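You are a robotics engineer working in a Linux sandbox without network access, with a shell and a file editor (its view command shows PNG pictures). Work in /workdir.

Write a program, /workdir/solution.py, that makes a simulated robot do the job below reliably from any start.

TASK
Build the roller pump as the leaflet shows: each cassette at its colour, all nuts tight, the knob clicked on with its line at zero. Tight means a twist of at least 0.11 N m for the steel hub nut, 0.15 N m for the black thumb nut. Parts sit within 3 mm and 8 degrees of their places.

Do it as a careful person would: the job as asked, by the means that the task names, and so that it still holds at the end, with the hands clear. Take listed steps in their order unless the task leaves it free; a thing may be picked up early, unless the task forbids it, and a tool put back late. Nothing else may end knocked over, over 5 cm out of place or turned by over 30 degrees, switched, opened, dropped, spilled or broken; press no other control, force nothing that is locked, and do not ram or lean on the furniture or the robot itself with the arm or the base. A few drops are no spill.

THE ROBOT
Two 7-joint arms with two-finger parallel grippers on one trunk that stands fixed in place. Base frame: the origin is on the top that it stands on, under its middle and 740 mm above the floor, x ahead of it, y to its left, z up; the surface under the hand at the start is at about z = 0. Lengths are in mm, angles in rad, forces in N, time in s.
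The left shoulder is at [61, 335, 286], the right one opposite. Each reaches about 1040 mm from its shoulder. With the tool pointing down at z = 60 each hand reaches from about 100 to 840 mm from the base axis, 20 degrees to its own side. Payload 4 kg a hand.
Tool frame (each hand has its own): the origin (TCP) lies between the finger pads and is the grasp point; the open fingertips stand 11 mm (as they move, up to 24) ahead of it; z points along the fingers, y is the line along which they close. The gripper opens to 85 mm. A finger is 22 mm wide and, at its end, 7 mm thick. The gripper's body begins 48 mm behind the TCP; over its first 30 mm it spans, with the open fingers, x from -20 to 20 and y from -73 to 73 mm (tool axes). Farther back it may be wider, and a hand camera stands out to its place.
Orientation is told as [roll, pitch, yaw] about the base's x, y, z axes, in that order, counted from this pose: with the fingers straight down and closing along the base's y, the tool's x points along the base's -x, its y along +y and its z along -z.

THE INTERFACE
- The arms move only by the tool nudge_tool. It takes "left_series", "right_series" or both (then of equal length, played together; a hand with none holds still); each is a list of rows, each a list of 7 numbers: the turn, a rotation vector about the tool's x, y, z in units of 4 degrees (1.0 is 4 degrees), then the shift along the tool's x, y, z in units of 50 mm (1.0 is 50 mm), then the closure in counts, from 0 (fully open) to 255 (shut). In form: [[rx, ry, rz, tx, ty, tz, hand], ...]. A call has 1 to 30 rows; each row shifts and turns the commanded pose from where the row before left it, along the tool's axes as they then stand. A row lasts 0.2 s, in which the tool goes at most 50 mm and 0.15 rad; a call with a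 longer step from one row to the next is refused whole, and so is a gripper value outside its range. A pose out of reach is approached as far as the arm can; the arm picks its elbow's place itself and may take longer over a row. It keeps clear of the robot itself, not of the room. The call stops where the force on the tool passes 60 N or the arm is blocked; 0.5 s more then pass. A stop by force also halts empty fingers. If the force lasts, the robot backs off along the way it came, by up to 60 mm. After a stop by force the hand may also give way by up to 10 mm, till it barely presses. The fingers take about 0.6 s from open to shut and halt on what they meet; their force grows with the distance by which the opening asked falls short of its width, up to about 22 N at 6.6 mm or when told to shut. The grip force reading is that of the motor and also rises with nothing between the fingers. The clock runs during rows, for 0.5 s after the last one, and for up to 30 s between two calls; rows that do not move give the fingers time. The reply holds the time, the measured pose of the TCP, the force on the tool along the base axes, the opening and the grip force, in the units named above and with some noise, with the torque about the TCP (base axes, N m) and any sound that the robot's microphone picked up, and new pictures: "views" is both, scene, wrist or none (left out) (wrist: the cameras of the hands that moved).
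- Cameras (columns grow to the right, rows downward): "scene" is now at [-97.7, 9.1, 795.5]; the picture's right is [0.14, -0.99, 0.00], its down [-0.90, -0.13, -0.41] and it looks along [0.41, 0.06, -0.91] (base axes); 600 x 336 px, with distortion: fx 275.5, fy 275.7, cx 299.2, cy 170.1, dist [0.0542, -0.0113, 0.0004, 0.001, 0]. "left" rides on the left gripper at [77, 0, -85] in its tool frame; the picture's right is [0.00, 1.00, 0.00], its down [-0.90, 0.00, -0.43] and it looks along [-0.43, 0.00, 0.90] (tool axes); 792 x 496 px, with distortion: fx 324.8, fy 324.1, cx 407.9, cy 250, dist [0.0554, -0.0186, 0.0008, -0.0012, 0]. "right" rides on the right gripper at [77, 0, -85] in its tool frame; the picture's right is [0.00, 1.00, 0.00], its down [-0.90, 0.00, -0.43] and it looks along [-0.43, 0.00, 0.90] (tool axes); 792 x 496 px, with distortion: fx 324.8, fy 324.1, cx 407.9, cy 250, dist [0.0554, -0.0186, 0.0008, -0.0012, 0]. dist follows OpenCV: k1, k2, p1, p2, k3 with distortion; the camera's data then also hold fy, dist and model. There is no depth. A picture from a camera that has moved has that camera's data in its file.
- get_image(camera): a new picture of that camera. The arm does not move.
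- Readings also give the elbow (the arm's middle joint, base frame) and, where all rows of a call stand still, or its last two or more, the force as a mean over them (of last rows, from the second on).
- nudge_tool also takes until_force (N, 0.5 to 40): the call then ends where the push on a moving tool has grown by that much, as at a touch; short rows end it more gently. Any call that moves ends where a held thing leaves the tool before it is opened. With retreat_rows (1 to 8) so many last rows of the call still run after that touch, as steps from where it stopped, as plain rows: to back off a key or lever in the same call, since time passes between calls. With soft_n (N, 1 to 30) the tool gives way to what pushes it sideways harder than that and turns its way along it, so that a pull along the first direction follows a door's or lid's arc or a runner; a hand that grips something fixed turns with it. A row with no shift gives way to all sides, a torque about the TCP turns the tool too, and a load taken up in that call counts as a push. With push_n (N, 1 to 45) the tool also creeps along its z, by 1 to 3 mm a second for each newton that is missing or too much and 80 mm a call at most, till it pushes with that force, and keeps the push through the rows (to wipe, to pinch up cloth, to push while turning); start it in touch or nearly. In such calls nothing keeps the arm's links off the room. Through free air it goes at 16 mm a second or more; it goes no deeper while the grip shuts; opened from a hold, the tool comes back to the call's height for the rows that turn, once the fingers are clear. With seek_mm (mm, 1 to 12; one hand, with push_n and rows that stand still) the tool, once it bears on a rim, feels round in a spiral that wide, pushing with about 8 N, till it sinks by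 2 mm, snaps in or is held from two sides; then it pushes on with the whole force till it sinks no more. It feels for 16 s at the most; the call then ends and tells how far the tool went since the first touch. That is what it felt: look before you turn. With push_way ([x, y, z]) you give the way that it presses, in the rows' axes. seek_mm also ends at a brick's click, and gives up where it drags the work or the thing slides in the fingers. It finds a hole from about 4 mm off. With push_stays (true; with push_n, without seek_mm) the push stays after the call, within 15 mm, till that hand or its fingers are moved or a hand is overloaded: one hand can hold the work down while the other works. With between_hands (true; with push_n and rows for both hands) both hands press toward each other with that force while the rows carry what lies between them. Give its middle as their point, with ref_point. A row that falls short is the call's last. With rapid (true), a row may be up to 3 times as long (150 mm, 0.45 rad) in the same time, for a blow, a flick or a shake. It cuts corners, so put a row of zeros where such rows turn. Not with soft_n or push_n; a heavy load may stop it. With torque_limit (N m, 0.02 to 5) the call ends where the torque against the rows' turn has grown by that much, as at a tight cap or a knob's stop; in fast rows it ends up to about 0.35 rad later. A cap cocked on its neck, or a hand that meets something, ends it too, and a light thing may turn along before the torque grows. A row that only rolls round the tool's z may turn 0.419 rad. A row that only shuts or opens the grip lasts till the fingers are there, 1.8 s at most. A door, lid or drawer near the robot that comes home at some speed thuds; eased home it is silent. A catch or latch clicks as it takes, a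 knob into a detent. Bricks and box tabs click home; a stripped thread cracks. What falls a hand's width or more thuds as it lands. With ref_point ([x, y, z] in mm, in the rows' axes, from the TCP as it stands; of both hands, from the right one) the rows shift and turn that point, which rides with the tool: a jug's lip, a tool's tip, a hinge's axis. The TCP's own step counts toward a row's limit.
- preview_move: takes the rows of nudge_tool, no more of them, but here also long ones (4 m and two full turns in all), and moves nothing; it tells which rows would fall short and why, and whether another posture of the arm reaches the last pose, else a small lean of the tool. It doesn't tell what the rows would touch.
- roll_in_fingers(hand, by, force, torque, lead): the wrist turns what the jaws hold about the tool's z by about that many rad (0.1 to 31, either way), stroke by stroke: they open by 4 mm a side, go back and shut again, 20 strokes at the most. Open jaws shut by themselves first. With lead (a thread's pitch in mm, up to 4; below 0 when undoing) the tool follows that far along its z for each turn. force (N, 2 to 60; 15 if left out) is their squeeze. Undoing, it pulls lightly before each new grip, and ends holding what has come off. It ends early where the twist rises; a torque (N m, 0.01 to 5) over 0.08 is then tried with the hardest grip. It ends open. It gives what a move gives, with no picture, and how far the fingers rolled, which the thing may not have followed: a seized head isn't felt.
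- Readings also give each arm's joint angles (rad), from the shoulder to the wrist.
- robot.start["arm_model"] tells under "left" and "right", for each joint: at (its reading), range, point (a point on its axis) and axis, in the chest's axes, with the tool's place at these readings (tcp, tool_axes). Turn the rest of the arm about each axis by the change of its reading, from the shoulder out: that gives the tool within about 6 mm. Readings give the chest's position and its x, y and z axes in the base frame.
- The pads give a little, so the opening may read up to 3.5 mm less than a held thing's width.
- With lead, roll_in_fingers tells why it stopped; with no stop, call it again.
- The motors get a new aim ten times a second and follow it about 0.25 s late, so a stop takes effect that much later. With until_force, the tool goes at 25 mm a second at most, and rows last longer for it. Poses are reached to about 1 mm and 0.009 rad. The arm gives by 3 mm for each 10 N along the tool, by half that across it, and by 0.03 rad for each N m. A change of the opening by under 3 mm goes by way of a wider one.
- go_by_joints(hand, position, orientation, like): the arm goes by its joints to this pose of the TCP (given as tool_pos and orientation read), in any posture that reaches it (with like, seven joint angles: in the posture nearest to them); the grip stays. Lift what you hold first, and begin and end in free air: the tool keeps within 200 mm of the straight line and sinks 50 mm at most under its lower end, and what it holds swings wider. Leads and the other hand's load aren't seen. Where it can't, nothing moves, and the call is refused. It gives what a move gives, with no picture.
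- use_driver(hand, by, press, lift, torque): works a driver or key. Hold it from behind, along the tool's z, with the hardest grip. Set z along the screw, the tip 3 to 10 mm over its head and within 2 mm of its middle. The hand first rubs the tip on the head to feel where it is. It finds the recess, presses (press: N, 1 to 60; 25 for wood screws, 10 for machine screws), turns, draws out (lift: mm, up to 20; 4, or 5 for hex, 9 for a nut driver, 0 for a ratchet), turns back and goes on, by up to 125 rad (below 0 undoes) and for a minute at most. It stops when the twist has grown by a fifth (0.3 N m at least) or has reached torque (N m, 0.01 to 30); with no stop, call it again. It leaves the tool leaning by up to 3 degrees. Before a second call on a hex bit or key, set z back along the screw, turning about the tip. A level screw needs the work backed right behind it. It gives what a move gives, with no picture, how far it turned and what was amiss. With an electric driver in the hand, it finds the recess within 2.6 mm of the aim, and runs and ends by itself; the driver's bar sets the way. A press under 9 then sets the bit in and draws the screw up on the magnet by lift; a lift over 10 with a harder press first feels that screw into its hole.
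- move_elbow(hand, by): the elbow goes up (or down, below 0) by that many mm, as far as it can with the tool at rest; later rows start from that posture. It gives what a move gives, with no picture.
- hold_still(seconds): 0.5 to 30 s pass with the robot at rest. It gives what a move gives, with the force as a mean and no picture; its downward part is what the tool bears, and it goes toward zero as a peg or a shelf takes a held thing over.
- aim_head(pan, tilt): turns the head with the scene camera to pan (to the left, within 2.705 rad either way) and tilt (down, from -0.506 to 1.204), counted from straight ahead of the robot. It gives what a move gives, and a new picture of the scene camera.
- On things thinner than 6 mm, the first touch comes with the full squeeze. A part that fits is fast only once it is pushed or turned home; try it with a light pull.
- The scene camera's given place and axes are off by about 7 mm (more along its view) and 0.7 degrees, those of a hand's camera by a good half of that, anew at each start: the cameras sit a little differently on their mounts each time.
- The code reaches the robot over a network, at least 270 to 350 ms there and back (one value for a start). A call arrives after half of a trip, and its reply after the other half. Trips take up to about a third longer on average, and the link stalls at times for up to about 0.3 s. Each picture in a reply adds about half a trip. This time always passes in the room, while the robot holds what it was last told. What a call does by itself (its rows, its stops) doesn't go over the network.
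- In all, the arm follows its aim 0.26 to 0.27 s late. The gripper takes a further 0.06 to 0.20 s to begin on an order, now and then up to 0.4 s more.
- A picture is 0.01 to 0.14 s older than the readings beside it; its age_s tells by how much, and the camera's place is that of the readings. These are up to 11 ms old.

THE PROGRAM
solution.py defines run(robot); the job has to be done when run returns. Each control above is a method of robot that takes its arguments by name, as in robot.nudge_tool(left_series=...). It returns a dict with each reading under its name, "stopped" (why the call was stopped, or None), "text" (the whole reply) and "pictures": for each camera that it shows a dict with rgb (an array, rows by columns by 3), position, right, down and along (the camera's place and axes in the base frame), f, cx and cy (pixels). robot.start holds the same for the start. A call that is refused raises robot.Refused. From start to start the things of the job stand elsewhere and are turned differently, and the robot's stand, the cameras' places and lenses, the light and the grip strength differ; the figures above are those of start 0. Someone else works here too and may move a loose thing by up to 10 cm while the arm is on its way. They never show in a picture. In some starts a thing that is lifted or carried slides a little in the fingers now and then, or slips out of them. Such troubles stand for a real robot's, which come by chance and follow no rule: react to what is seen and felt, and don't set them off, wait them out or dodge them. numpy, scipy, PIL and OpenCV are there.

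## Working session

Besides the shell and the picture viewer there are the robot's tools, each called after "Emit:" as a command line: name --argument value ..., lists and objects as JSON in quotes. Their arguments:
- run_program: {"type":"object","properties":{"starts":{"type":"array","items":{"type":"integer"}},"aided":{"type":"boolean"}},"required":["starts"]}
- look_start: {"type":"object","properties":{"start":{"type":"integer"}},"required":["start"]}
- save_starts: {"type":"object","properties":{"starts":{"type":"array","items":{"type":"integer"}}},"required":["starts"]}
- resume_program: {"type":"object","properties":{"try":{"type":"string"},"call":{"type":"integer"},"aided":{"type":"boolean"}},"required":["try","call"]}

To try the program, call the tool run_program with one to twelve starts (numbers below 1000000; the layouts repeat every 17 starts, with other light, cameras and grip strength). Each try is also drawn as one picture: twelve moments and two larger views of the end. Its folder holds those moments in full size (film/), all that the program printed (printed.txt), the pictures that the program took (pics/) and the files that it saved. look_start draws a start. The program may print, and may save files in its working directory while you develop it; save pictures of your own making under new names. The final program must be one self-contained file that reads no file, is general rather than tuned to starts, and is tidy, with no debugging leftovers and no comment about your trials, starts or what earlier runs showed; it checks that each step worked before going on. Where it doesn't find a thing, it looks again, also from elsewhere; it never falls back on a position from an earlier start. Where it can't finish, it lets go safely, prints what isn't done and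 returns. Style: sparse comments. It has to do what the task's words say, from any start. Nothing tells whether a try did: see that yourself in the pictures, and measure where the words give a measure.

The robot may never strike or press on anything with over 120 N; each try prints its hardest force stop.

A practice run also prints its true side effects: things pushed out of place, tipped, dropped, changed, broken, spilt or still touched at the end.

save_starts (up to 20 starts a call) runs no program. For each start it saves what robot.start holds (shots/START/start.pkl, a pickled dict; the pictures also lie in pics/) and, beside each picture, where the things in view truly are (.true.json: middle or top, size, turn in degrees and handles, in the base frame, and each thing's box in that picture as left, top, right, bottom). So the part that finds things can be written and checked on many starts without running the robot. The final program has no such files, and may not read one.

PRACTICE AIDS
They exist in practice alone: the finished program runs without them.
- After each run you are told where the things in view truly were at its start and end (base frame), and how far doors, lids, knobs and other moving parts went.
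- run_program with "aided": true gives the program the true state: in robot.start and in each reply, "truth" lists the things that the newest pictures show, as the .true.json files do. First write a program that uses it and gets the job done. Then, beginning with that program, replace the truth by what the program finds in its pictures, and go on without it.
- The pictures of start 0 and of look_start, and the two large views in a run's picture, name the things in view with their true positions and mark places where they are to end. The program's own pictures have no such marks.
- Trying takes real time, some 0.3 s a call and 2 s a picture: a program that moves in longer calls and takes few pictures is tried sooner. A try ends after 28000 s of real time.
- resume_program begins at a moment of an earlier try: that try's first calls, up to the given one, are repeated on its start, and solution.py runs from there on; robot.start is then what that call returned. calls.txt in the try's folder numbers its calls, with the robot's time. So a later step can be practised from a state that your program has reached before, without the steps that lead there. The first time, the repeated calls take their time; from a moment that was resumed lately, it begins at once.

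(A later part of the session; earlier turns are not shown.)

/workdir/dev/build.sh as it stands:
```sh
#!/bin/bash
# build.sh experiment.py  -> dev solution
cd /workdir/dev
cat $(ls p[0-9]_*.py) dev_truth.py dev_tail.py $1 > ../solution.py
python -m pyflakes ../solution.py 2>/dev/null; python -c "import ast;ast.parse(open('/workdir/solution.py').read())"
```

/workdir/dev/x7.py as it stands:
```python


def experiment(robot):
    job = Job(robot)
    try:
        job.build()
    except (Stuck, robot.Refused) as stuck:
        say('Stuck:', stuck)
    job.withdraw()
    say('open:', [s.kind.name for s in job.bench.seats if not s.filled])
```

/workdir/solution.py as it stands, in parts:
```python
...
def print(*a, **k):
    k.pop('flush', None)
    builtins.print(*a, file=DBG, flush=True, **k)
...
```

```bash
cd /workdir/dev; cat p4_search.py; cat final.sh
```

```text
# ---------------------------------------------------------------- finding things

def fit_level(views, outline, pose, screens=(), spread=3.0, reaches=(5, 3, 2, 1.5), loose=0.001):
    """Shifts and turns a pose until the outline lies on the edges; also gives the share that does.

    Its height and tilt change only as far as loose allows.
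    """
    def moved(x):
        return Pose(pose.pos + x[:3], turn(x[3:]) @ pose.axes)

    def unscreened(eye):
        edges = outline(eye)
        return edges[~hidden(pose.out(eye), pose.out(edges[:, :3]), screens)]

    x, share = fit_outline(views, unscreened, lambda x, view: view.eye.inverse() * moved(x), np.zeros(6),
                           [spread, spread, loose, loose / 40, loose / 40, spread / 30], reaches)
    return moved(x), share


class Load:
    """A part between the fingers, and its pose in the tool frame."""

    def __init__(self, part, view):
        self.kind, self.width = part.kind, view.width
        self.pad = np.array([0, 0, tip_reach(view.width) - 7])
        self.pose = self.fit(view, view.tool.inverse() * part.pose, [1.5, 1.5, 0.1, 0.002, 0.05])[0]
        self.shown, share = self.refit(view, self.pose)
        dbg('held', self.pose.pos, self.shown.pos - self.pose.pos, np.degrees(turn_of(self.shown.axes @ self.pose.axes.T)), share)  #D
        if share > 0.7 and self.apart(self.shown, self.pose) > 2:
            self.pose = self.shown

    def shifted(self, pose, x):
        """After shifts, a swing between the pads and a turn about the part's own axis."""
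        swing = turn([0, x[3], 0])
        return Pose(self.pad + x[:3] + swing @ (pose.pos - self.pad), swing @ pose.axes @ about_z(x[4]))

    def fit(self, view, pose, spread, first=None):
        outline = held_roller_outline if self.kind is ROLLER else self.kind.outline
        x, share = fit_outline([view], outline, lambda x, _: view.camera.mount.inverse() * self.shifted(pose, x),
                               np.zeros(5), spread, (5, 3, 2, 1.5, 1.5), first)
        return self.shifted(pose, x), share

    def refit(self, view, pose):
        spread = [0.5, 0.5, 3, 0.1, 0.05]
        best = self.fit(view, pose, spread)
        for first in np.vstack([sign * np.diag([0, 0, 3, 0.1, 0.2])[2:] for sign in (1, -1, 2, -2)]):
            if best[1] < 0.9:
                other = self.fit(view, pose, spread, first)
                best = other if other[1] > best[1] + 0.08 else best
        return best

    def apart(self, one, two):
        """How far two poses differ, in units of what matters."""
        angle = norm(turn_of(one.axes @ two.axes.T))
        return max(norm(one.pos - two.pos) / 0.75, angle / max(0.03, 0.4 / self.kind.radius))

    def follow(self, view):
        """Takes account of a slide in the fingers; gives 'steady', 'slid' or 'unclear'."""
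        now, share = self.refit(view, self.shown)
        dbg('in hand', now.pos - self.shown.pos, np.degrees(turn_of(now.axes @ self.shown.axes.T)), share)  #D
        if share < 0.45:
            return 'unclear'
        if self.apart(now, self.shown) < 1:
            return 'steady'
        self.pose, self.shown = now * self.shown.inverse() * self.pose, now
        return 'slid'


def level_grid(middle, half, cell):
    xs, ys = (m + cell * np.arange(-np.ceil(h / cell), np.ceil(h / cell) + 1) for m, h in zip(middle, half))
    return np.stack(np.meshgrid(xs, ys, [0.0], indexing='ij'), -1)[:, :, 0]


class Chart:
    """The table as a grid, and how well each view sees its cells."""

    def __init__(self, views, screens, corners, cell=2.5):
        self.views, self.screens, self.cell = views, screens, cell
        self.grid = level_grid(np.mean(corners, 0), np.ptp(corners, axis=0) / 2, cell)
        coarse = self.grid[::2, ::2] + 10 * UP
        self.weights = []
        for view in views:
            away = np.linalg.norm(coarse - view.eye.pos, axis=-1)
            shown = view.shows(coarse, screens) & (away < 720)
            weight = (shown * np.minimum(1, (380 / away) ** 3)).astype(np.float32)
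            self.weights.append(cv2.resize(weight, self.grid.shape[1::-1]))
        self.seen = sum(self.weights, np.zeros(self.grid.shape[:2], np.float32))

    def tints(self, z):
        for view, weight in zip(self.views, self.weights):
            if weight.any():
                yield view.sample(view.project(self.grid + z * UP), view.tint), weight

    def bare(self):
        """How much each cell looks like bare table in the view that shows it so most."""
        bare = 0 * self.seen
        for tint, weight in self.tints(0):
            table = likeness(tint, 0, [0.5, 0.04, 0.04]).astype(np.float32)
            bare = np.maximum(bare, cv2.blur(table, (3, 3)) * (weight > 0.1))
        return bare

    def spots(self, kind):
        """The places that have most of a part's colour, the best first."""
        like = 0 * self.seen
        for tint, weight in self.tints(kind.face_z + kind.rest):
            like += weight * kind.coloured(tint) / (self.seen + 0.03)
        radius, score = kind.face_radius, 0 * self.seen
        half = 1.5 * radius + 9 + kind.face_length
        for yaw in np.arange(0, np.pi, 0.15) if kind.face_length else [0]:
            x, y, _ = np.moveaxis(level_grid((0, 0), (half, half), self.cell) @ about_z(yaw), -1, 0)
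            away = np.hypot(np.maximum(np.abs(x) - kind.face_length, 0), y)
            face, around = away <= radius, (away > radius + 3) & (away <= 1.5 * radius + 9)
            score = np.maximum(score, cv2.filter2D(like, -1, face / face.sum() - 0.8 * around / around.sum()))
        while score.max() > 0.08:
            spot = self.grid[np.unravel_index(score.argmax(), score.shape)]
            yield spot
            score[np.linalg.norm(self.grid - spot, axis=-1) < 1.2 * radius + 5] = 0

    def best_views(self, kind, spot):
        worth = [view.shows(spot + kind.top, self.screens).mean() ** 2 / norm(view.eye.pos - spot)
                 for view in self.views]
        return [self.views[i] for i in np.argsort(worth)[::-1][:3] if worth[i] > 0.4 * max(worth)]


def match(views, outline, poses, screens=(), shifts=np.zeros((1, 3))):
    """How well an outline lies on edges at the best of these poses and shifts, and that pose."""
    best = -1.0, None
    for pose in poses:
        total, count = np.zeros(len(shifts)), 8
        for view in views:
            edges = outline(pose.into(view.eye.pos))[::2]
            edges = edges[view.shows(pose.out(edges[:, :3]), screens)]
            if len(edges):
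                uv, normal = edge_pixels(view, view.eye.inverse() * pose, edges)
                middle = pose.out(edges[:, :3].mean(0))
                ridges = view.sample(uv + (view.project(middle + shifts) - view.project(middle))[:, None], view.ridges)
                nx, ny = normal.T
                total += ridges[..., 0] @ (nx * nx - ny * ny) + ridges[..., 1] @ (2 * nx * ny)
                count += len(edges)
        if total.max() / count > best[0]:
            best = total.max() / count, Pose(pose.pos + shifts[total.argmax()], pose.axes)
    return best


def in_the_way(screens, views, spot, reach):
    return [box for box in screens if any(hidden(v.eye.pos, spot + CORNERS * reach, [box]).any() for v in views)]


def pixel_size(views, spot):
    return min(norm(view.eye.pos - spot) for view in views) / views[0].lens[0, 0]


def colour_match(views, shape, pose, screens):
    face = pose.out(shape.face)
    tints = [view.sample(view.project(face), view.tint)[view.shows(face, screens)] for view in views]
    return max((shape.upright.coloured(np.median(tint, 0)) for tint in tints if len(tint) > 4), default=0.0)


def locate(views, shape, guess, screens, reach):
    """A part's pose near a guess, how well its edges match, and how well its colour does."""
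    screens, pixel = in_the_way(screens, views, guess.pos, shape.radius + reach), pixel_size(views, guess.pos)
    turns = wrap(np.arange(0, shape.period or 0.01, np.radians(7.5 if pixel > 1 else 5)), shape.period or TAU)
    poses = [Pose(guess.pos, about_z(t) @ guess.axes) for t in turns if shape is shape.upright or abs(t) < 0.3]
    shifts = level_grid((0, 0), (reach, reach), 1.3 * pixel).reshape(-1, 3)
    pose = match(views, shape.outline, poses, screens, shifts)[1]
    pose = fit_level(views, shape.outline, pose, screens, reaches=(3, 2, 1.5))[0]
    return pose, match(views, shape.outline, [pose], screens)[0], colour_match(views, shape, pose, screens)


def search(chart, kind, count):
    """Poses of the upright parts of a kind that show at the best spots of their colour."""
    for spot in islice(chart.spots(kind), count):
        guess = Pose(spot + kind.rest * UP)
        views = chart.best_views(kind, guess.pos)
        if views:
            pose, edges, colour = locate(views, kind, guess, chart.screens, 0.6 * kind.face_radius)
            if edges > kind.sure and colour > 0.3:
                yield pose


def fit_leaning(views, kind, pose, screens):
    """Poses of a sheet that lies on the table, on its rest, or aslant between the two."""
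    slants = [kind.landing(0.3, about_z(angle)[0]) for angle in AROUND[::3]]
    for start in [Pose([0, 0, 0]), Pose(kind.rest * UP), *slants]:
        found = fit_level(views, kind.solid, pose * start, screens, 8, (14, 10, 7, 5, 3, 2, 1.5), 6)[0]
        if found.axes[2, 2] > 0.997:
            on_rest = found.pos[2] - pose.pos[2] > kind.rest / 2
            found = Pose.level(*found.pos[:2], pose.pos[2] + kind.rest * on_rest, found.yaw)
        yield found


def identify(views, kind, spot, screens, reach):
    """The part, upright or tipped over, that fits best near a spot, and how well its edges and its colour match.

    Edges with bare table all round them count for more.
    """
    screens, pixel = in_the_way(screens, views, spot, kind.radius + reach), pixel_size(views, spot)
    shifts = level_grid((0, 0), (reach, reach), 1.3 * pixel).reshape(-1, 3)
    step = np.clip(2.5 * pixel / kind.radius, 0.07, 0.26)
    parts = []
    for lie in kind.lies:
        poses = [Pose.level(*spot, yaw).raised(kind.rest / 2) for yaw in np.arange(0, lie.period or 0.01, step)]
        pose = match(views, lie.solid, poses, screens, shifts)[1].raised(-kind.rest / 2)
        fits = (fit_leaning(views, kind, pose, screens) if kind.rest
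                else fit_level(views, lie.solid, pose, screens, reaches=(3, 2, 1.5))[:1])
        parts += [Part(lie, fit) for fit in fits]
    scores = np.array([match(views, part.kind.solid, [part.pose], screens)[0] for part in parts])
    sizes = [sum(len(part.kind.solid(part.pose.into(view.eye.pos))) for view in views) for part in parts]
    best = np.argmax((scores - min(0.25, 0.6 * scores.max())) * sizes)
    part = parts[best]
    ring = part.pose.out(circle(0, 0, 0, part.kind.radius + 16, gap=6)[:, :3])
    alone = max(likeness(view.sample(view.project(ring), view.tint), 0, [0.5, 0.04, 0.04]).mean() for view in views)
    return part, scores[best] + 0.1 * alone ** 4, colour_match(views, part.kind, part.pose, screens)


def deck_marks(view, kind):
    """Middles of the patches of a cassette's colour that have the size of the drive's marks."""
    mask = (likeness(view.tint, kind.colour, 1.5 * np.array(kind.spread)) * view.clear > 0.25).astype(np.uint8)
    found = []
    for contour in cv2.findContours(mask, cv2.RETR_EXTERNAL, cv2.CHAIN_APPROX_NONE)[0]:
        middle, sides, _ = cv2.minAreaRect(view.on_level(contour, DECK)[:, :2].astype(np.float32))
        if 3 < min(sides) < 12 and 14 < max(sides) < 27:
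            found.append(middle)
    return np.reshape(found, (-1, 2))


def find_drive(views):
    """The drive's rough pose from three or four of its marks in one view, or None."""
    best = 2.4, None
    for view in views:
        blue, orange = deck_marks(view, BLUE), deck_marks(view, ORANGE)
        for b, o, x in ((b, o, x) for b in blue for o in orange for x, _ in MARKS[::2]):
            pose = Pose.level(*(b + o) / 2, DECK, np.arctan2(o[0] - b[0], b[1] - o[1])) * Pose([-x, 0, 0])
            misses = [np.linalg.norm((blue if m[1] > 0 else orange) - pose.out([*m, 0])[:2], axis=1).min()
                      for m in MARKS]
            score = np.exp(-(np.array(misses) / 7) ** 2).sum()
            best = max(best, (score, pose), key=lambda option: option[0])
    return best[1]


def find_table(views, screens):
    """Two opposite corners of the table top, as far as it shows."""
    chart = Chart(views, screens, [(-100, -1000), (1000, 1000)], 5)
    score = (chart.bare() - 0.6) * (chart.seen > 0.1) - 0.02

    def span(sums):
        totals = np.r_[0, np.cumsum(sums)]
        end = np.argmax(totals - np.minimum.accumulate(totals))
        return slice(np.argmin(totals[:end + 1]), end + 1)

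    ys = slice(None)
    for _ in range(2):
        xs = span(np.maximum(score[:, ys], -0.3).sum(1))
        ys = span(score[xs].sum(0))
    return chart.grid[xs, ys][[0, -1], [0, -1], :2]


def find_leaflet(chart):
    """The leaflet's pose from the patch of table that its foot takes, or None; and whether its edges confirm it."""
    free = ((chart.bare() - 0.45) * (chart.seen > 0.1)).astype(np.float32)[::2, ::2]
    cells = level_grid((0, 0), (270, 270), 2 * chart.cell)
    best = 0.3, None
    for yaw in np.radians(np.arange(-60, 61, 1.5)):
        x, y, _ = np.moveaxis(np.abs(cells @ about_z(yaw) - [30, 0, 0]), -1, 0)
        ahead = (cells @ about_z(yaw))[..., 0] < 30
        inside, around = (x < 30) & (y < 210), (x < np.where(ahead, 55, 30)) & (y < 250)
        ends = around & (y >= 210)
        front = around & ~inside & ~ends
        kernel = 0.6 * front / front.sum() + 0.4 * ends / ends.sum() - inside / inside.sum()
        score = cv2.filter2D(free, -1, kernel.astype(np.float32), borderType=cv2.BORDER_CONSTANT)
        i, j = np.unravel_index(score.argmax(), score.shape)
        best = max(best, (score[i, j], Pose(chart.grid[2 * i, 2 * j], about_z(yaw))), key=lambda option: option[0])
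    dbg('leaflet score', best[0])  #D
    rough = best[1]
    if not rough:
        return None, False
    poses = [rough * Pose.level(0, 0, 0, yaw) for yaw in steps(-0.05, 0.05, 0.005)]
    shifts = level_grid((0, 0), (12, 35), 1).reshape(-1, 3) @ rough.axes.T
    edges, pose = match(chart.views, lambda eye: LEAFLET_OUTLINE, poses, chart.screens, shifts)
    dbg('leaflet edges', edges, rough.into(pose.pos))  #D
    return (pose, True) if edges > 0.42 else (rough, False)
#!/bin/bash
cd /workdir/dev
cat $(ls p[0-9]_*.py) | grep -v '#D$' > ../solution.py
python -m pyflakes ../solution.py; python -c "import ast;ast.parse(open('/workdir/solution.py').read())"
```

```bash
cd /workdir/dev; export OMP_NUM_THREADS=1 OPENBLAS_NUM_THREADS=1; ./build.sh x7.py; timeout 400 python mock.py 9 2>&1 | tail -5; ./final.sh 2>/dev/null; cp ../solution.py final_v2.py; mkdir -p old34; cp p[0-9]_*.py old34/; md5sum ../solution.py; wc -l ../solution.py; awk 'length>120' ../solution.py | wc -l; grep -n "dbg\|checkpoint\|report(\|truth\|open(" ../solution.py | grep -v lower_and_open; python - <<'E'
import ast,re
s=open('/workdir/solution.py').read(); t=ast.parse(s)
names=[n.name for n in ast.walk(t) if isinstance(n,(ast.FunctionDef,ast.ClassDef))]
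names+=[x.id for n in t.body if isinstance(n,ast.Assign) for tt in n.targets for x in ast.walk(tt) if isinstance(x,ast.Name)]
print('unused:',[n for n in set(names) if len(re.findall(r'\b'+n+r'\b',s))<2])
E
```

```text
open: []
cpu 9.895521402359009 t 504.1999999999946 lifts 7
dbcb7fb92ef08a4dc83b3e6acdc349e2  ../solution.py
2120 ../solution.py
0
unused: ['__mul__']
```

Emit:
run_program --starts '[224,225,226,227,228,229,230,231,232,233,234,235]'

```text
start 224: the program ran to its end; ended at 1235 s after 413 calls; force stops 0; side effects: none; picture: runs/034_start224/film.png
truly, at the start (base frame, mm): pump rotor middle [369.0, 409.0, 16.0], turned 10.0 degrees; pump roller middle [281.0, 181.0, 9.0], turned -63.0 degrees; pump roller middle [197.0, 294.0, 9.0], turned -71.0 degrees; pump roller middle [217.0, 252.0, 9.0], turned -94.0 degrees; pump roller middle [216.0, 149.0, 9.0], turned -58.0 degrees; rotor plate middle [125.0, 209.0, 7.0], turned 121.0 degrees; blue hose cassette middle [80.0, -125.0, 18.0], turned -137.0 degrees; orange hose cassette middle [196.0, -350.0, 18.0], turned 16.0 degrees; pump guard middle [299.0, -250.0, 16.0], turned -103.0 degrees; steel hub nut middle [384.0, 198.0, 7.0], turned -107.0 degrees; black thumb nut middle [280.0, -356.0, 7.0], turned 165.0 degrees; black thumb nut middle [484.0, -373.0, 7.0], turned -156.0 degrees; speed knob middle [395.0, 253.0, 9.0], turned -18.0 degrees; pump drive middle [323.0, 0.0, 54.0], turned -90.0 degrees; leaflet middle [599.0, -48.0, 133.0], turned -105.0 degrees; guard rest middle [299.0, -250.0, 7.0], turned -103.0 degrees
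truly, at the end (base frame, mm): pump rotor middle [340.0, -1.0, 77.0], turned -93.0 degrees; pump roller middle [361.0, -2.0, 79.0], turned -35.0 degrees; pump roller middle [319.0, 0.0, 79.0], turned -80.0 degrees; rotor plate middle [340.0, 0.0, 96.0], turned 177.0 degrees; blue hose cassette middle [340.0, 36.0, 78.0], turned 90.0 degrees; orange hose cassette middle [340.0, -37.0, 78.0], turned -90.0 degrees; pump guard middle [340.0, -1.0, 99.0], turned -91.0 degrees; steel hub nut middle [340.0, 0.0, 110.0], turned 2.0 degrees; black thumb nut middle [340.0, -54.0, 109.0], turned -85.0 degrees; black thumb nut middle [340.0, 54.0, 109.0], turned -14.0 degrees; speed knob middle [274.0, -48.0, 70.0], turned -90.0 degrees; leaflet middle [599.0, -48.0, 133.0], turned -105.0 degrees
The pump is built.

start 225: the program ran to its end; ended at 1232 s after 387 calls; force stops 0; side effects: none; picture: runs/034_start225/film.png
truly, at the start (base frame, mm): pump rotor middle [392.0, 178.0, 16.0], turned 116.0 degrees; pump roller middle [307.0, 83.0, 9.0], turned 121.0 degrees; pump roller middle [129.0, 172.0, 9.0], turned -19.0 degrees; pump roller middle [203.0, 44.0, 9.0], turned -119.0 degrees; pump roller middle [318.0, 4.0, 9.0], turned 40.0 degrees; rotor plate middle [128.0, -104.0, 7.0], turned 115.0 degrees; blue hose cassette middle [105.0, -220.0, 18.0], turned -70.0 degrees; orange hose cassette middle [188.0, -351.0, 18.0], turned 78.0 degrees; pump guard middle [341.0, -343.0, 16.0], turned -99.0 degrees; steel hub nut middle [232.0, 4.0, 7.0], turned -96.0 degrees; black thumb nut middle [219.0, -426.0, 7.0], turned -65.0 degrees; black thumb nut middle [488.0, -382.0, 7.0], turned -120.0 degrees; speed knob middle [328.0, 264.0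, 9.0], turned 11.0 degrees; leaflet middle [536.0, -110.0, 133.0], turned -101.0 degrees; pump drive middle [273.0, -150.0, 54.0], turned -90.0 degrees; guard rest middle [341.0, -343.0, 7.0], turned -99.0 degrees
truly, at the end (base frame, mm): pump rotor middle [290.0, -150.0, 77.0], turned 92.0 degrees; pump roller middle [311.0, -149.0, 79.0], turned -58.0 degrees; pump roller middle [270.0, -151.0, 79.0], turned -18.0 degrees; rotor plate middle [290.0, -150.0, 96.0], turned 92.0 degrees; blue hose cassette middle [291.0, -113.0, 78.0], turned 90.0 degrees; orange hose cassette middle [291.0, -186.0, 78.0], turned -90.0 degrees; pump guard middle [290.0, -149.0, 99.0], turned -90.0 degrees; steel hub nut middle [290.0, -150.0, 110.0], turned 46.0 degrees; black thumb nut middle [290.0, -204.0, 109.0], turned 76.0 degrees; black thumb nut middle [290.0, -96.0, 109.0], turned 156.0 degrees; speed knob middle [224.0, -198.0, 70.0], turned -90.0 degrees; leaflet middle [536.0, -110.0, 133.0], turned -101.0 degrees; guard rest middle [341.0, -343.0, 7.0], turned -99.0 degrees
Trying again: no free way for the right hand
The pump is built.

start 226: the program ran to its end; ended at 1393 s after 483 calls; force stops 0; side effects: none; picture: runs/034_start226/film.png
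truly, at the start (base frame, mm): pump rotor middle [316.0, 393.0, 16.0], turned -3.0 degrees; pump roller middle [262.0, 220.0, 9.0], turned -4.0 degrees; pump roller middle [364.0, 237.0, 9.0], turned 16.0 degrees; pump roller middle [428.0, 324.0, 9.0], turned -175.0 degrees; rotor plate middle [170.0, -25.0, 7.0], turned -132.0 degrees; blue hose cassette middle [49.0, -200.0, 18.0], turned -23.0 degrees; orange hose cassette middle [254.0, -378.0, 18.0], turned 6.0 degrees; pump guard middle [337.0, -199.0, 16.0], turned -76.0 degrees; steel hub nut middle [411.0, 244.0, 7.0], turned 134.0 degrees; black thumb nut middle [392.0, -329.0, 7.0], turned 177.0 degrees; black thumb nut middle [479.0, -412.0, 7.0], turned 144.0 degrees; speed knob middle [486.0, 257.0, 9.0], turned -126.0 degrees; pump drive middle [323.0, 0.0, 54.0], turned -90.0 degrees; leaflet middle [579.0, -91.0, 133.0], turned -72.0 degrees; guard rest middle [337.0, -199.0, 7.0], turned -76.0 degrees
truly, at the end (base frame, mm): pump rotor middle [340.0, 0.0, 77.0], turned -88.0 degrees; pump roller middle [361.0, 0.0, 79.0], turned 35.0 degrees; rotor plate middle [340.0, 0.0, 96.0], turned -88.0 degrees; blue hose cassette middle [340.0, 37.0, 78.0], turned 90.0 degrees; orange hose cassette middle [340.0, -37.0, 78.0], turned -90.0 degrees; pump guard middle [340.0, 0.0, 99.0], turned -90.0 degrees; steel hub nut middle [340.0, 0.0, 110.0], turned -159.0 degrees; black thumb nut middle [341.0, 54.0, 109.0], turned -56.0 degrees; black thumb nut middle [340.0, -54.0, 109.0], turned -76.0 degrees; speed knob middle [274.0, -48.0, 70.0], turned -90.0 degrees; leaflet middle [579.0, -91.0, 133.0], turned -72.0 degrees
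Trying again: the right hand was stopped: stopped in row 5 (right hand): the held thing left the tool; the commanded pose is now the measured one
Trying again: the right hand was stopped: stopped in row 12 (right hand): the held thing left the tool; the commanded pose is now the measured one
Trying again: the right hand was stopped: stopped in row 5 (right hand): the held thing left the tool; the commanded pose is now the measured one
The pump is built.

start 227: the program ran to its end; ended at 1357 s after 469 calls; force stops 0; side effects: none; picture: runs/034_start227/film.png
truly, at the start (base frame, mm): pump rotor middle [300.0, 285.0, 16.0], turned -77.0 degrees; pump roller middle [103.0, -128.0, 9.0], turned 139.0 degrees; pump roller middle [121.0, 128.0, 9.0], turned 72.0 degrees; pump roller middle [319.0, 60.0, 9.0], turned -11.0 degrees; pump roller middle [264.0, 73.0, 9.0], turned -42.0 degrees; rotor plate middle [191.0, 0.0, 7.0], turned -137.0 degrees; blue hose cassette middle [174.0, -332.0, 18.0], turned -120.0 degrees; orange hose cassette middle [-6.0, -449.0, 18.0], turned 27.0 degrees; pump guard middle [315.0, -323.0, 16.0], turned -71.0 degrees; steel hub nut middle [402.0, 117.0, 7.0], turned 15.0 degrees; black thumb nut middle [239.0, -511.0, 7.0], turned 41.0 degrees; black thumb nut middle [294.0, -453.0, 7.0], turned 0.0 degrees; speed knob middle [430.0, 212.0, 9.0], turned 178.0 degrees; leaflet middle [506.0, -212.0, 133.0], turned -92.0 degrees; pump drive middle [273.0, -150.0, 54.0], turned -90.0 degrees; guard rest middle [315.0, -323.0, 7.0], turned -71.0 degrees
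truly, at the end (base frame, mm): pump rotor middle [290.0, -150.0, 77.0], turned -85.0 degrees; pump roller middle [311.0, -148.0, 79.0], turned 39.0 degrees; rotor plate middle [290.0, -150.0, 96.0], turned -174.0 degrees; blue hose cassette middle [290.0, -113.0, 78.0], turned 90.0 degrees; orange hose cassette middle [291.0, -187.0, 78.0], turned -91.0 degrees; pump guard middle [290.0, -149.0, 99.0], turned 90.0 degrees; steel hub nut middle [290.0, -150.0, 110.0], turned 96.0 degrees; black thumb nut middle [290.0, -204.0, 109.0], turned -171.0 degrees; black thumb nut middle [291.0, -96.0, 109.0], turned 162.0 degrees; speed knob middle [224.0, -198.0, 70.0], turned -90.0 degrees; leaflet middle [506.0, -212.0, 133.0], turned -92.0 degrees
Trying again: the left hand was stopped: stopped in row 10 (left hand): the held thing left the tool; the commanded pose is now the measured one
The pump is built.

start 228: the program ran to its end; ended at 1240 s after 395 calls; force stops 0; side effects: none; picture: runs/034_start228/film.png
truly, at the start (base frame, mm): pump rotor middle [132.0, 158.0, 16.0], turned -25.0 degrees; pump roller middle [69.0, 164.0, 9.0], turned -78.0 degrees; pump roller middle [106.0, 249.0, 9.0], turned -46.0 degrees; pump roller middle [273.0, 230.0, 9.0], turned 14.0 degrees; pump roller middle [274.0, 155.0, 9.0], turned 99.0 degrees; rotor plate middle [386.0, 319.0, 7.0], turned 21.0 degrees; blue hose cassette middle [267.0, -207.0, 18.0], turned 22.0 degrees; orange hose cassette middle [92.0, -210.0, 18.0], turned -24.0 degrees; pump guard middle [405.0, -212.0, 16.0], turned -93.0 degrees; steel hub nut middle [265.0, 115.0, 7.0], turned 119.0 degrees; black thumb nut middle [296.0, -304.0, 7.0], turned 94.0 degrees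; black thumb nut middle [486.0, -271.0, 7.0], turned 121.0 degrees; speed knob middle [317.0, 353.0, 9.0], turned 94.0 degrees; pump drive middle [323.0, 0.0, 54.0], turned -90.0 degrees; leaflet middle [547.0, 103.0, 133.0], turned -91.0 degrees; guard rest middle [405.0, -212.0, 7.0], turned -93.0 degrees
truly, at the end (base frame, mm): pump rotor middle [340.0, 0.0, 77.0], turned -89.0 degrees; pump roller middle [319.0, 0.0, 79.0], turned -61.0 degrees; pump roller middle [361.0, 1.0, 79.0], turned -171.0 degrees; rotor plate middle [340.0, 0.0, 96.0], turned 1.0 degrees; blue hose cassette middle [341.0, 37.0, 78.0], turned 90.0 degrees; orange hose cassette middle [340.0, -37.0, 78.0], turned -89.0 degrees; pump guard middle [340.0, 0.0, 99.0], turned -90.0 degrees; steel hub nut middle [340.0, 0.0, 110.0], turned -98.0 degrees; black thumb nut middle [340.0, -54.0, 109.0], turned -170.0 degrees; black thumb nut middle [340.0, 54.0, 109.0], turned -114.0 degrees; speed knob middle [274.0, -48.0, 70.0], turned -90.0 degrees; leaflet middle [547.0, 103.0, 133.0], turned -91.0 degrees; guard rest middle [405.0, -212.0, 7.0], turned -93.0 degrees
The pump is built.

start 229: the program ran to its end; ended at 1160 s after 432 calls; force stops 0; side effects: none; picture: runs/034_start229/film.png
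truly, at the start (base frame, mm): pump rotor middle [130.0, -54.0, 16.0], turned 62.0 degrees; pump roller middle [92.0, 136.0, 9.0], turned 163.0 degrees; pump roller middle [124.0, 263.0, 9.0], turned 15.0 degrees; pump roller middle [264.0, 79.0, 9.0], turned -117.0 degrees; pump roller middle [286.0, 183.0, 9.0], turned -120.0 degrees; rotor plate middle [382.0, 277.0, 7.0], turned 119.0 degrees; blue hose cassette middle [205.0, -203.0, 18.0], turned 83.0 degrees; orange hose cassette middle [85.0, -213.0, 18.0], turned 72.0 degrees; pump guard middle [312.0, -240.0, 16.0], turned -85.0 degrees; steel hub nut middle [221.0, 135.0, 7.0], turned 155.0 degrees; black thumb nut middle [247.0, -318.0, 7.0], turned -20.0 degrees; black thumb nut middle [340.0, -380.0, 7.0], turned 175.0 degrees; speed knob middle [305.0, 237.0, 9.0], turned 178.0 degrees; leaflet middle [520.0, -77.0, 133.0], turned -73.0 degrees; guard rest middle [312.0, -240.0, 7.0], turned -85.0 degrees; pump drive middle [273.0, -50.0, 54.0], turned -90.0 degrees
truly, at the end (base frame, mm): pump rotor middle [290.0, -50.0, 77.0], turned 177.0 degrees; pump roller middle [289.0, -71.0, 79.0], turned 56.0 degrees; pump roller middle [311.0, -51.0, 79.0], turned 85.0 degrees; rotor plate middle [290.0, -50.0, 96.0], turned 87.0 degrees; blue hose cassette middle [291.0, -13.0, 78.0], turned 90.0 degrees; orange hose cassette middle [278.0, -478.0, 35.0], turned 40.0 degrees; pump guard middle [312.0, -240.0, 16.0], turned -85.0 degrees; steel hub nut middle [290.0, -50.0, 110.0], turned -113.0 degrees; black thumb nut middle [247.0, -318.0, 7.0], turned -20.0 degrees; black thumb nut middle [340.0, -380.0, 7.0], turned 175.0 degrees; speed knob middle [305.0, 237.0, 9.0], turned 178.0 degrees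; leaflet middle [520.0, -77.0, 133.0], turned -73.0 degrees
Trying again: the right hand was stopped: stopped in row 21 (right hand): the held thing left the tool; the commanded pose is now the measured one
Trying again: the orange cassette is not where it was
Trying again: the orange cassette is not where it was
Trying again: the orange cassette does not lie as it seemed to
Trying again: the orange cassette is not where it was
Trying again: the orange cassette is not where it was
Trying again: the orange cassette is not where it was
Trying again: the orange cassette does not lie as it seemed to
Cannot go on: too many tries
Not fitted, or not tight: orange cassette, guard, thumb nut, thumb nut, knob

start 230: the program ran to its end; ended at 1292 s after 434 calls; force stops 0; side effects: none; picture: runs/034_start230/film.png
truly, at the start (base frame, mm): pump rotor middle [298.0, -20.0, 16.0], turned -31.0 degrees; pump roller middle [183.0, 117.0, 9.0], turned -163.0 degrees; pump roller middle [278.0, 175.0, 9.0], turned 62.0 degrees; rotor plate middle [133.0, 3.0, 7.0], turned 83.0 degrees; blue hose cassette middle [275.0, -377.0, 18.0], turned 136.0 degrees; pump guard middle [374.0, -403.0, 16.0], turned -93.0 degrees; steel hub nut middle [380.0, 46.0, 7.0], turned -106.0 degrees; black thumb nut middle [321.0, -529.0, 7.0], turned -145.0 degrees; black thumb nut middle [474.0, -485.0, 7.0], turned 153.0 degrees; speed knob middle [433.0, 168.0, 9.0], turned -108.0 degrees; leaflet middle [564.0, -190.0, 133.0], turned -77.0 degrees; pump drive middle [323.0, -200.0, 54.0], turned -90.0 degrees; guard rest middle [374.0, -403.0, 7.0], turned -93.0 degrees
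truly, at the end (base frame, mm): pump rotor middle [340.0, -201.0, 77.0], turned -1.0 degrees; pump roller middle [360.0, -201.0, 79.0], turned -72.0 degrees; rotor plate middle [340.0, -201.0, 96.0], turned 89.0 degrees; blue hose cassette middle [340.0, -163.0, 78.0], turned 90.0 degrees; orange hose cassette middle [340.0, -238.0, 78.0], turned -91.0 degrees; pump guard middle [339.0, -200.0, 99.0], turned 89.0 degrees; steel hub nut middle [340.0, -200.0, 110.0], turned 5.0 degrees; black thumb nut middle [340.0, -146.0, 109.0], turned -2.0 degrees; black thumb nut middle [339.0, -254.0, 109.0], turned -99.0 degrees; speed knob middle [273.0, -248.0, 70.0], turned -91.0 degrees; leaflet middle [564.0, -190.0, 133.0], turned -77.0 degrees; guard rest middle [374.0, -403.0, 7.0], turned -93.0 degrees; pump drive middle [323.0, -200.0, 54.0], turned -91.0 degrees
The pump is built.

start 231: the program ran to its end; ended at 1330 s after 452 calls; force stops 0; side effects: none; picture: runs/034_start231/film.png
truly, at the start (base frame, mm): pump rotor middle [376.0, 248.0, 16.0], turned 108.0 degrees; pump roller middle [301.0, 24.0, 9.0], turned 179.0 degrees; rotor plate middle [150.0, 14.0, 7.0], turned -164.0 degrees; blue hose cassette middle [127.0, -217.0, 18.0], turned 63.0 degrees; orange hose cassette middle [179.0, -370.0, 18.0], turned -42.0 degrees; pump guard middle [293.0, -393.0, 16.0], turned -72.0 degrees; steel hub nut middle [366.0, -41.0, 7.0], turned 76.0 degrees; black thumb nut middle [224.0, -561.0, 7.0], turned -77.0 degrees; black thumb nut middle [410.0, -581.0, 7.0], turned 5.0 degrees; speed knob middle [568.0, 133.0, 9.0], turned 69.0 degrees; leaflet middle [593.0, -167.0, 133.0], turned -98.0 degrees; pump drive middle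 [323.0, -200.0, 54.0], turned -90.0 degrees; guard rest middle [293.0, -393.0, 7.0], turned -72.0 degrees
truly, at the end (base frame, mm): pump rotor middle [340.0, -200.0, 77.0], turned 1.0 degrees; pump roller middle [361.0, -199.0, 79.0], turned 10.0 degrees; pump roller middle [319.0, -200.0, 79.0], turned -136.0 degrees; rotor plate middle [340.0, -199.0, 96.0], turned -178.0 degrees; blue hose cassette middle [341.0, -163.0, 78.0], turned 90.0 degrees; orange hose cassette middle [341.0, -237.0, 78.0], turned -90.0 degrees; pump guard middle [341.0, -199.0, 99.0], turned 90.0 degrees; steel hub nut middle [340.0, -200.0, 110.0], turned 174.0 degrees; black thumb nut middle [340.0, -146.0, 109.0], turned 94.0 degrees; black thumb nut middle [340.0, -254.0, 109.0], turned 149.0 degrees; speed knob middle [274.0, -248.0, 70.0], turned -91.0 degrees; leaflet middle [593.0, -167.0, 133.0], turned -98.0 degrees; pump drive middle [323.0, -200.0, 54.0], turned -90.0 degrees
Trying again: the plate is not where it was
Trying again: the right hand was stopped: stopped in row 2 (right hand): the held thing left the tool; the commanded pose is now the measured one
Trying again: the right hand was stopped: stopped in row 14 (right hand): the held thing left the tool; the commanded pose is now the measured one
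The pump is built.

start 232: the program ran to its end; ended at 1241 s after 405 calls; force stops 0; side effects: none; picture: runs/034_start232/film.png
truly, at the start (base frame, mm): pump rotor middle [198.0, 301.0, 16.0], turned 92.0 degrees; pump roller middle [321.0, 228.0, 9.0], turned 176.0 degrees; pump roller middle [247.0, 182.0, 9.0], turned -123.0 degrees; pump roller middle [370.0, 273.0, 9.0], turned -154.0 degrees; rotor plate middle [369.0, 118.0, 7.0], turned -3.0 degrees; blue hose cassette middle [161.0, -93.0, 18.0], turned 89.0 degrees; orange hose cassette middle [198.0, -397.0, 18.0], turned 169.0 degrees; pump guard middle [309.0, -236.0, 16.0], turned -62.0 degrees; steel hub nut middle [428.0, 202.0, 7.0], turned -173.0 degrees; black thumb nut middle [191.0, -284.0, 7.0], turned 117.0 degrees; black thumb nut middle [361.0, -345.0, 7.0], turned -83.0 degrees; speed knob middle [475.0, 267.0, 9.0], turned 160.0 degrees; pump drive middle [323.0, -50.0, 54.0], turned -90.0 degrees; leaflet middle [560.0, -71.0, 133.0], turned -78.0 degrees; guard rest middle [309.0, -236.0, 7.0], turned -62.0 degrees
truly, at the end (base frame, mm): pump rotor middle [341.0, -51.0, 77.0], turned 1.0 degrees; pump roller middle [362.0, -50.0, 79.0], turned -168.0 degrees; pump roller middle [320.0, -51.0, 79.0], turned 163.0 degrees; rotor plate middle [341.0, -51.0, 96.0], turned 91.0 degrees; blue hose cassette middle [340.0, -14.0, 78.0], turned 90.0 degrees; orange hose cassette middle [341.0, -87.0, 78.0], turned -90.0 degrees; pump guard middle [341.0, -50.0, 99.0], turned 90.0 degrees; steel hub nut middle [341.0, -50.0, 110.0], turned -139.0 degrees; black thumb nut middle [341.0, -104.0, 109.0], turned -143.0 degrees; black thumb nut middle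 [341.0, 4.0, 109.0], turned 61.0 degrees; speed knob middle [275.0, -98.0, 70.0], turned -88.0 degrees; leaflet middle [560.0, -71.0, 133.0], turned -78.0 degrees
The pump is built.

start 233: the program ran to its end; ended at 1203 s after 389 calls; force stops 0; side effects: none; picture: runs/034_start233/film.png
truly, at the start (base frame, mm): pump rotor middle [526.0, 220.0, 16.0], turned -154.0 degrees; pump roller middle [336.0, 87.0, 9.0], turned -130.0 degrees; pump roller middle [320.0, 256.0, 9.0], turned -1.0 degrees; pump roller middle [299.0, 84.0, 9.0], turned -117.0 degrees; pump roller middle [306.0, 135.0, 9.0], turned -123.0 degrees; rotor plate middle [85.0, 173.0, 7.0], turned 60.0 degrees; blue hose cassette middle [171.0, -311.0, 18.0], turned -84.0 degrees; orange hose cassette middle [189.0, -477.0, 18.0], turned -22.0 degrees; pump guard middle [336.0, -284.0, 16.0], turned -70.0 degrees; steel hub nut middle [422.0, 100.0, 7.0], turned 1.0 degrees; black thumb nut middle [385.0, -414.0, 7.0], turned -98.0 degrees; black thumb nut middle [368.0, -473.0, 7.0], turned -156.0 degrees; speed knob middle [289.0, 303.0, 9.0], turned -174.0 degrees; leaflet middle [602.0, -78.0, 133.0], turned -100.0 degrees; pump drive middle [323.0, -100.0, 54.0], turned -90.0 degrees; guard rest middle [336.0, -284.0, 7.0], turned -70.0 degrees
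truly, at the end (base frame, mm): pump rotor middle [341.0, -100.0, 77.0], turned 93.0 degrees; pump roller middle [342.0, -121.0, 79.0], turned -172.0 degrees; pump roller middle [361.0, -99.0, 79.0], turned 105.0 degrees; rotor plate middle [341.0, -100.0, 96.0], turned 93.0 degrees; blue hose cassette middle [341.0, -63.0, 78.0], turned 90.0 degrees; orange hose cassette middle [340.0, -137.0, 78.0], turned -90.0 degrees; pump guard middle [341.0, -100.0, 99.0], turned 90.0 degrees; steel hub nut middle [341.0, -100.0, 110.0], turned 82.0 degrees; black thumb nut middle [341.0, -46.0, 109.0], turned 25.0 degrees; black thumb nut middle [340.0, -154.0, 109.0], turned -17.0 degrees; speed knob middle [274.0, -147.0, 70.0], turned -90.0 degrees; leaflet middle [602.0, -78.0, 133.0], turned -100.0 degrees; guard rest middle [336.0, -284.0, 7.0], turned -70.0 degrees
The pump is built.

start 234: the program ran to its end; ended at 1288 s after 450 calls; force stops 0; side effects: none; picture: runs/034_start234/film.png
truly, at the start (base frame, mm): pump rotor middle [274.0, 153.0, 16.0], turned 178.0 degrees; pump roller middle [150.0, 239.0, 9.0], turned -166.0 degrees; pump roller middle [244.0, 239.0, 9.0], turned -41.0 degrees; pump roller middle [197.0, 169.0, 9.0], turned -127.0 degrees; pump roller middle [129.0, 313.0, 9.0], turned 30.0 degrees; rotor plate middle [68.0, 115.0, 7.0], turned 58.0 degrees; blue hose cassette middle [54.0, -178.0, 18.0], turned 12.0 degrees; orange hose cassette middle [167.0, -215.0, 18.0], turned -98.0 degrees; pump guard middle [301.0, -240.0, 16.0], turned -88.0 degrees; steel hub nut middle [338.0, 250.0, 7.0], turned -112.0 degrees; black thumb nut middle [147.0, -332.0, 7.0], turned -111.0 degrees; black thumb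 nut middle [235.0, -318.0, 7.0], turned 172.0 degrees; speed knob middle [277.0, 290.0, 9.0], turned -151.0 degrees; leaflet middle [454.0, -39.0, 133.0], turned -92.0 degrees; pump drive middle [223.0, 0.0, 54.0], turned -90.0 degrees; guard rest middle [301.0, -240.0, 7.0], turned -88.0 degrees
truly, at the end (base frame, mm): pump rotor middle [240.0, 0.0, 77.0], turned 2.0 degrees; pump roller middle [261.0, 1.0, 79.0], turned 172.0 degrees; rotor plate middle [239.0, 0.0, 96.0], turned 1.0 degrees; blue hose cassette middle [240.0, 37.0, 78.0], turned 90.0 degrees; orange hose cassette middle [239.0, -37.0, 78.0], turned -90.0 degrees; pump guard middle [239.0, 0.0, 99.0], turned -90.0 degrees; steel hub nut middle [240.0, 0.0, 110.0], turned -49.0 degrees; black thumb nut middle [240.0, 54.0, 109.0], turned 32.0 degrees; black thumb nut middle [240.0, -54.0, 109.0], turned -30.0 degrees; speed knob middle [174.0, -48.0, 70.0], turned -89.0 degrees; leaflet middle [454.0, -39.0, 133.0], turned -92.0 degrees
Trying again: the rotor is not where it was
The pump is built.

start 235: the program ran to its end; ended at 1360 s after 442 calls; force stops 0; side effects: none; picture: runs/034_start235/film.png
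truly, at the start (base frame, mm): pump rotor middle [126.0, 189.0, 16.0], turned 23.0 degrees; pump roller middle [220.0, 72.0, 9.0], turned 177.0 degrees; pump roller middle [209.0, 230.0, 9.0], turned -70.0 degrees; pump roller middle [193.0, 107.0, 9.0], turned -115.0 degrees; pump roller middle [366.0, 150.0, 9.0], turned -30.0 degrees; rotor plate middle [370.0, 69.0, 7.0], turned -31.0 degrees; blue hose cassette middle [271.0, -251.0, 18.0], turned 86.0 degrees; orange hose cassette middle [170.0, -387.0, 18.0], turned 99.0 degrees; pump guard middle [375.0, -281.0, 16.0], turned -80.0 degrees; steel hub nut middle [478.0, 202.0, 7.0], turned 129.0 degrees; black thumb nut middle [398.0, -394.0, 7.0], turned -145.0 degrees; black thumb nut middle [470.0, -394.0, 7.0], turned 6.0 degrees; speed knob middle [360.0, 231.0, 9.0], turned 119.0 degrees; pump drive middle [323.0, -100.0, 54.0], turned -90.0 degrees; leaflet middle [550.0, -141.0, 133.0], turned -89.0 degrees; guard rest middle [375.0, -281.0, 7.0], turned -80.0 degrees
truly, at the end (base frame, mm): pump rotor middle [340.0, -100.0, 77.0], turned -2.0 degrees; pump roller middle [361.0, -101.0, 79.0], turned -122.0 degrees; pump roller middle [339.0, -121.0, 79.0], turned 124.0 degrees; rotor plate middle [340.0, -100.0, 96.0], turned -91.0 degrees; blue hose cassette middle [341.0, -63.0, 78.0], turned 91.0 degrees; orange hose cassette middle [340.0, -137.0, 78.0], turned -90.0 degrees; pump guard middle [295.0, -148.0, 81.0], turned 100.0 degrees; steel hub nut middle [340.0, -100.0, 110.0], turned -168.0 degrees; black thumb nut middle [398.0, -394.0, 7.0], turned -145.0 degrees; black thumb nut middle [470.0, -394.0, 7.0], turned 6.0 degrees; speed knob middle [360.0, 231.0, 9.0], turned 119.0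 degrees; leaflet middle [550.0, -141.0, 133.0], turned -89.0 degrees; guard rest middle [375.0, -281.0, 7.0], turned -80.0 degrees
Trying again: the left hand was stopped: stopped in row 5 (left hand): the held thing left the tool; the commanded pose is now the measured one
Trying again: the right hand was stopped: stopped in row 24 (right hand): the held thing left the tool; the commanded pose is now the measured one
Cannot go on: no guard is to be found
Not fitted, or not tight: guard, thumb nut, thumb nut, knob
```

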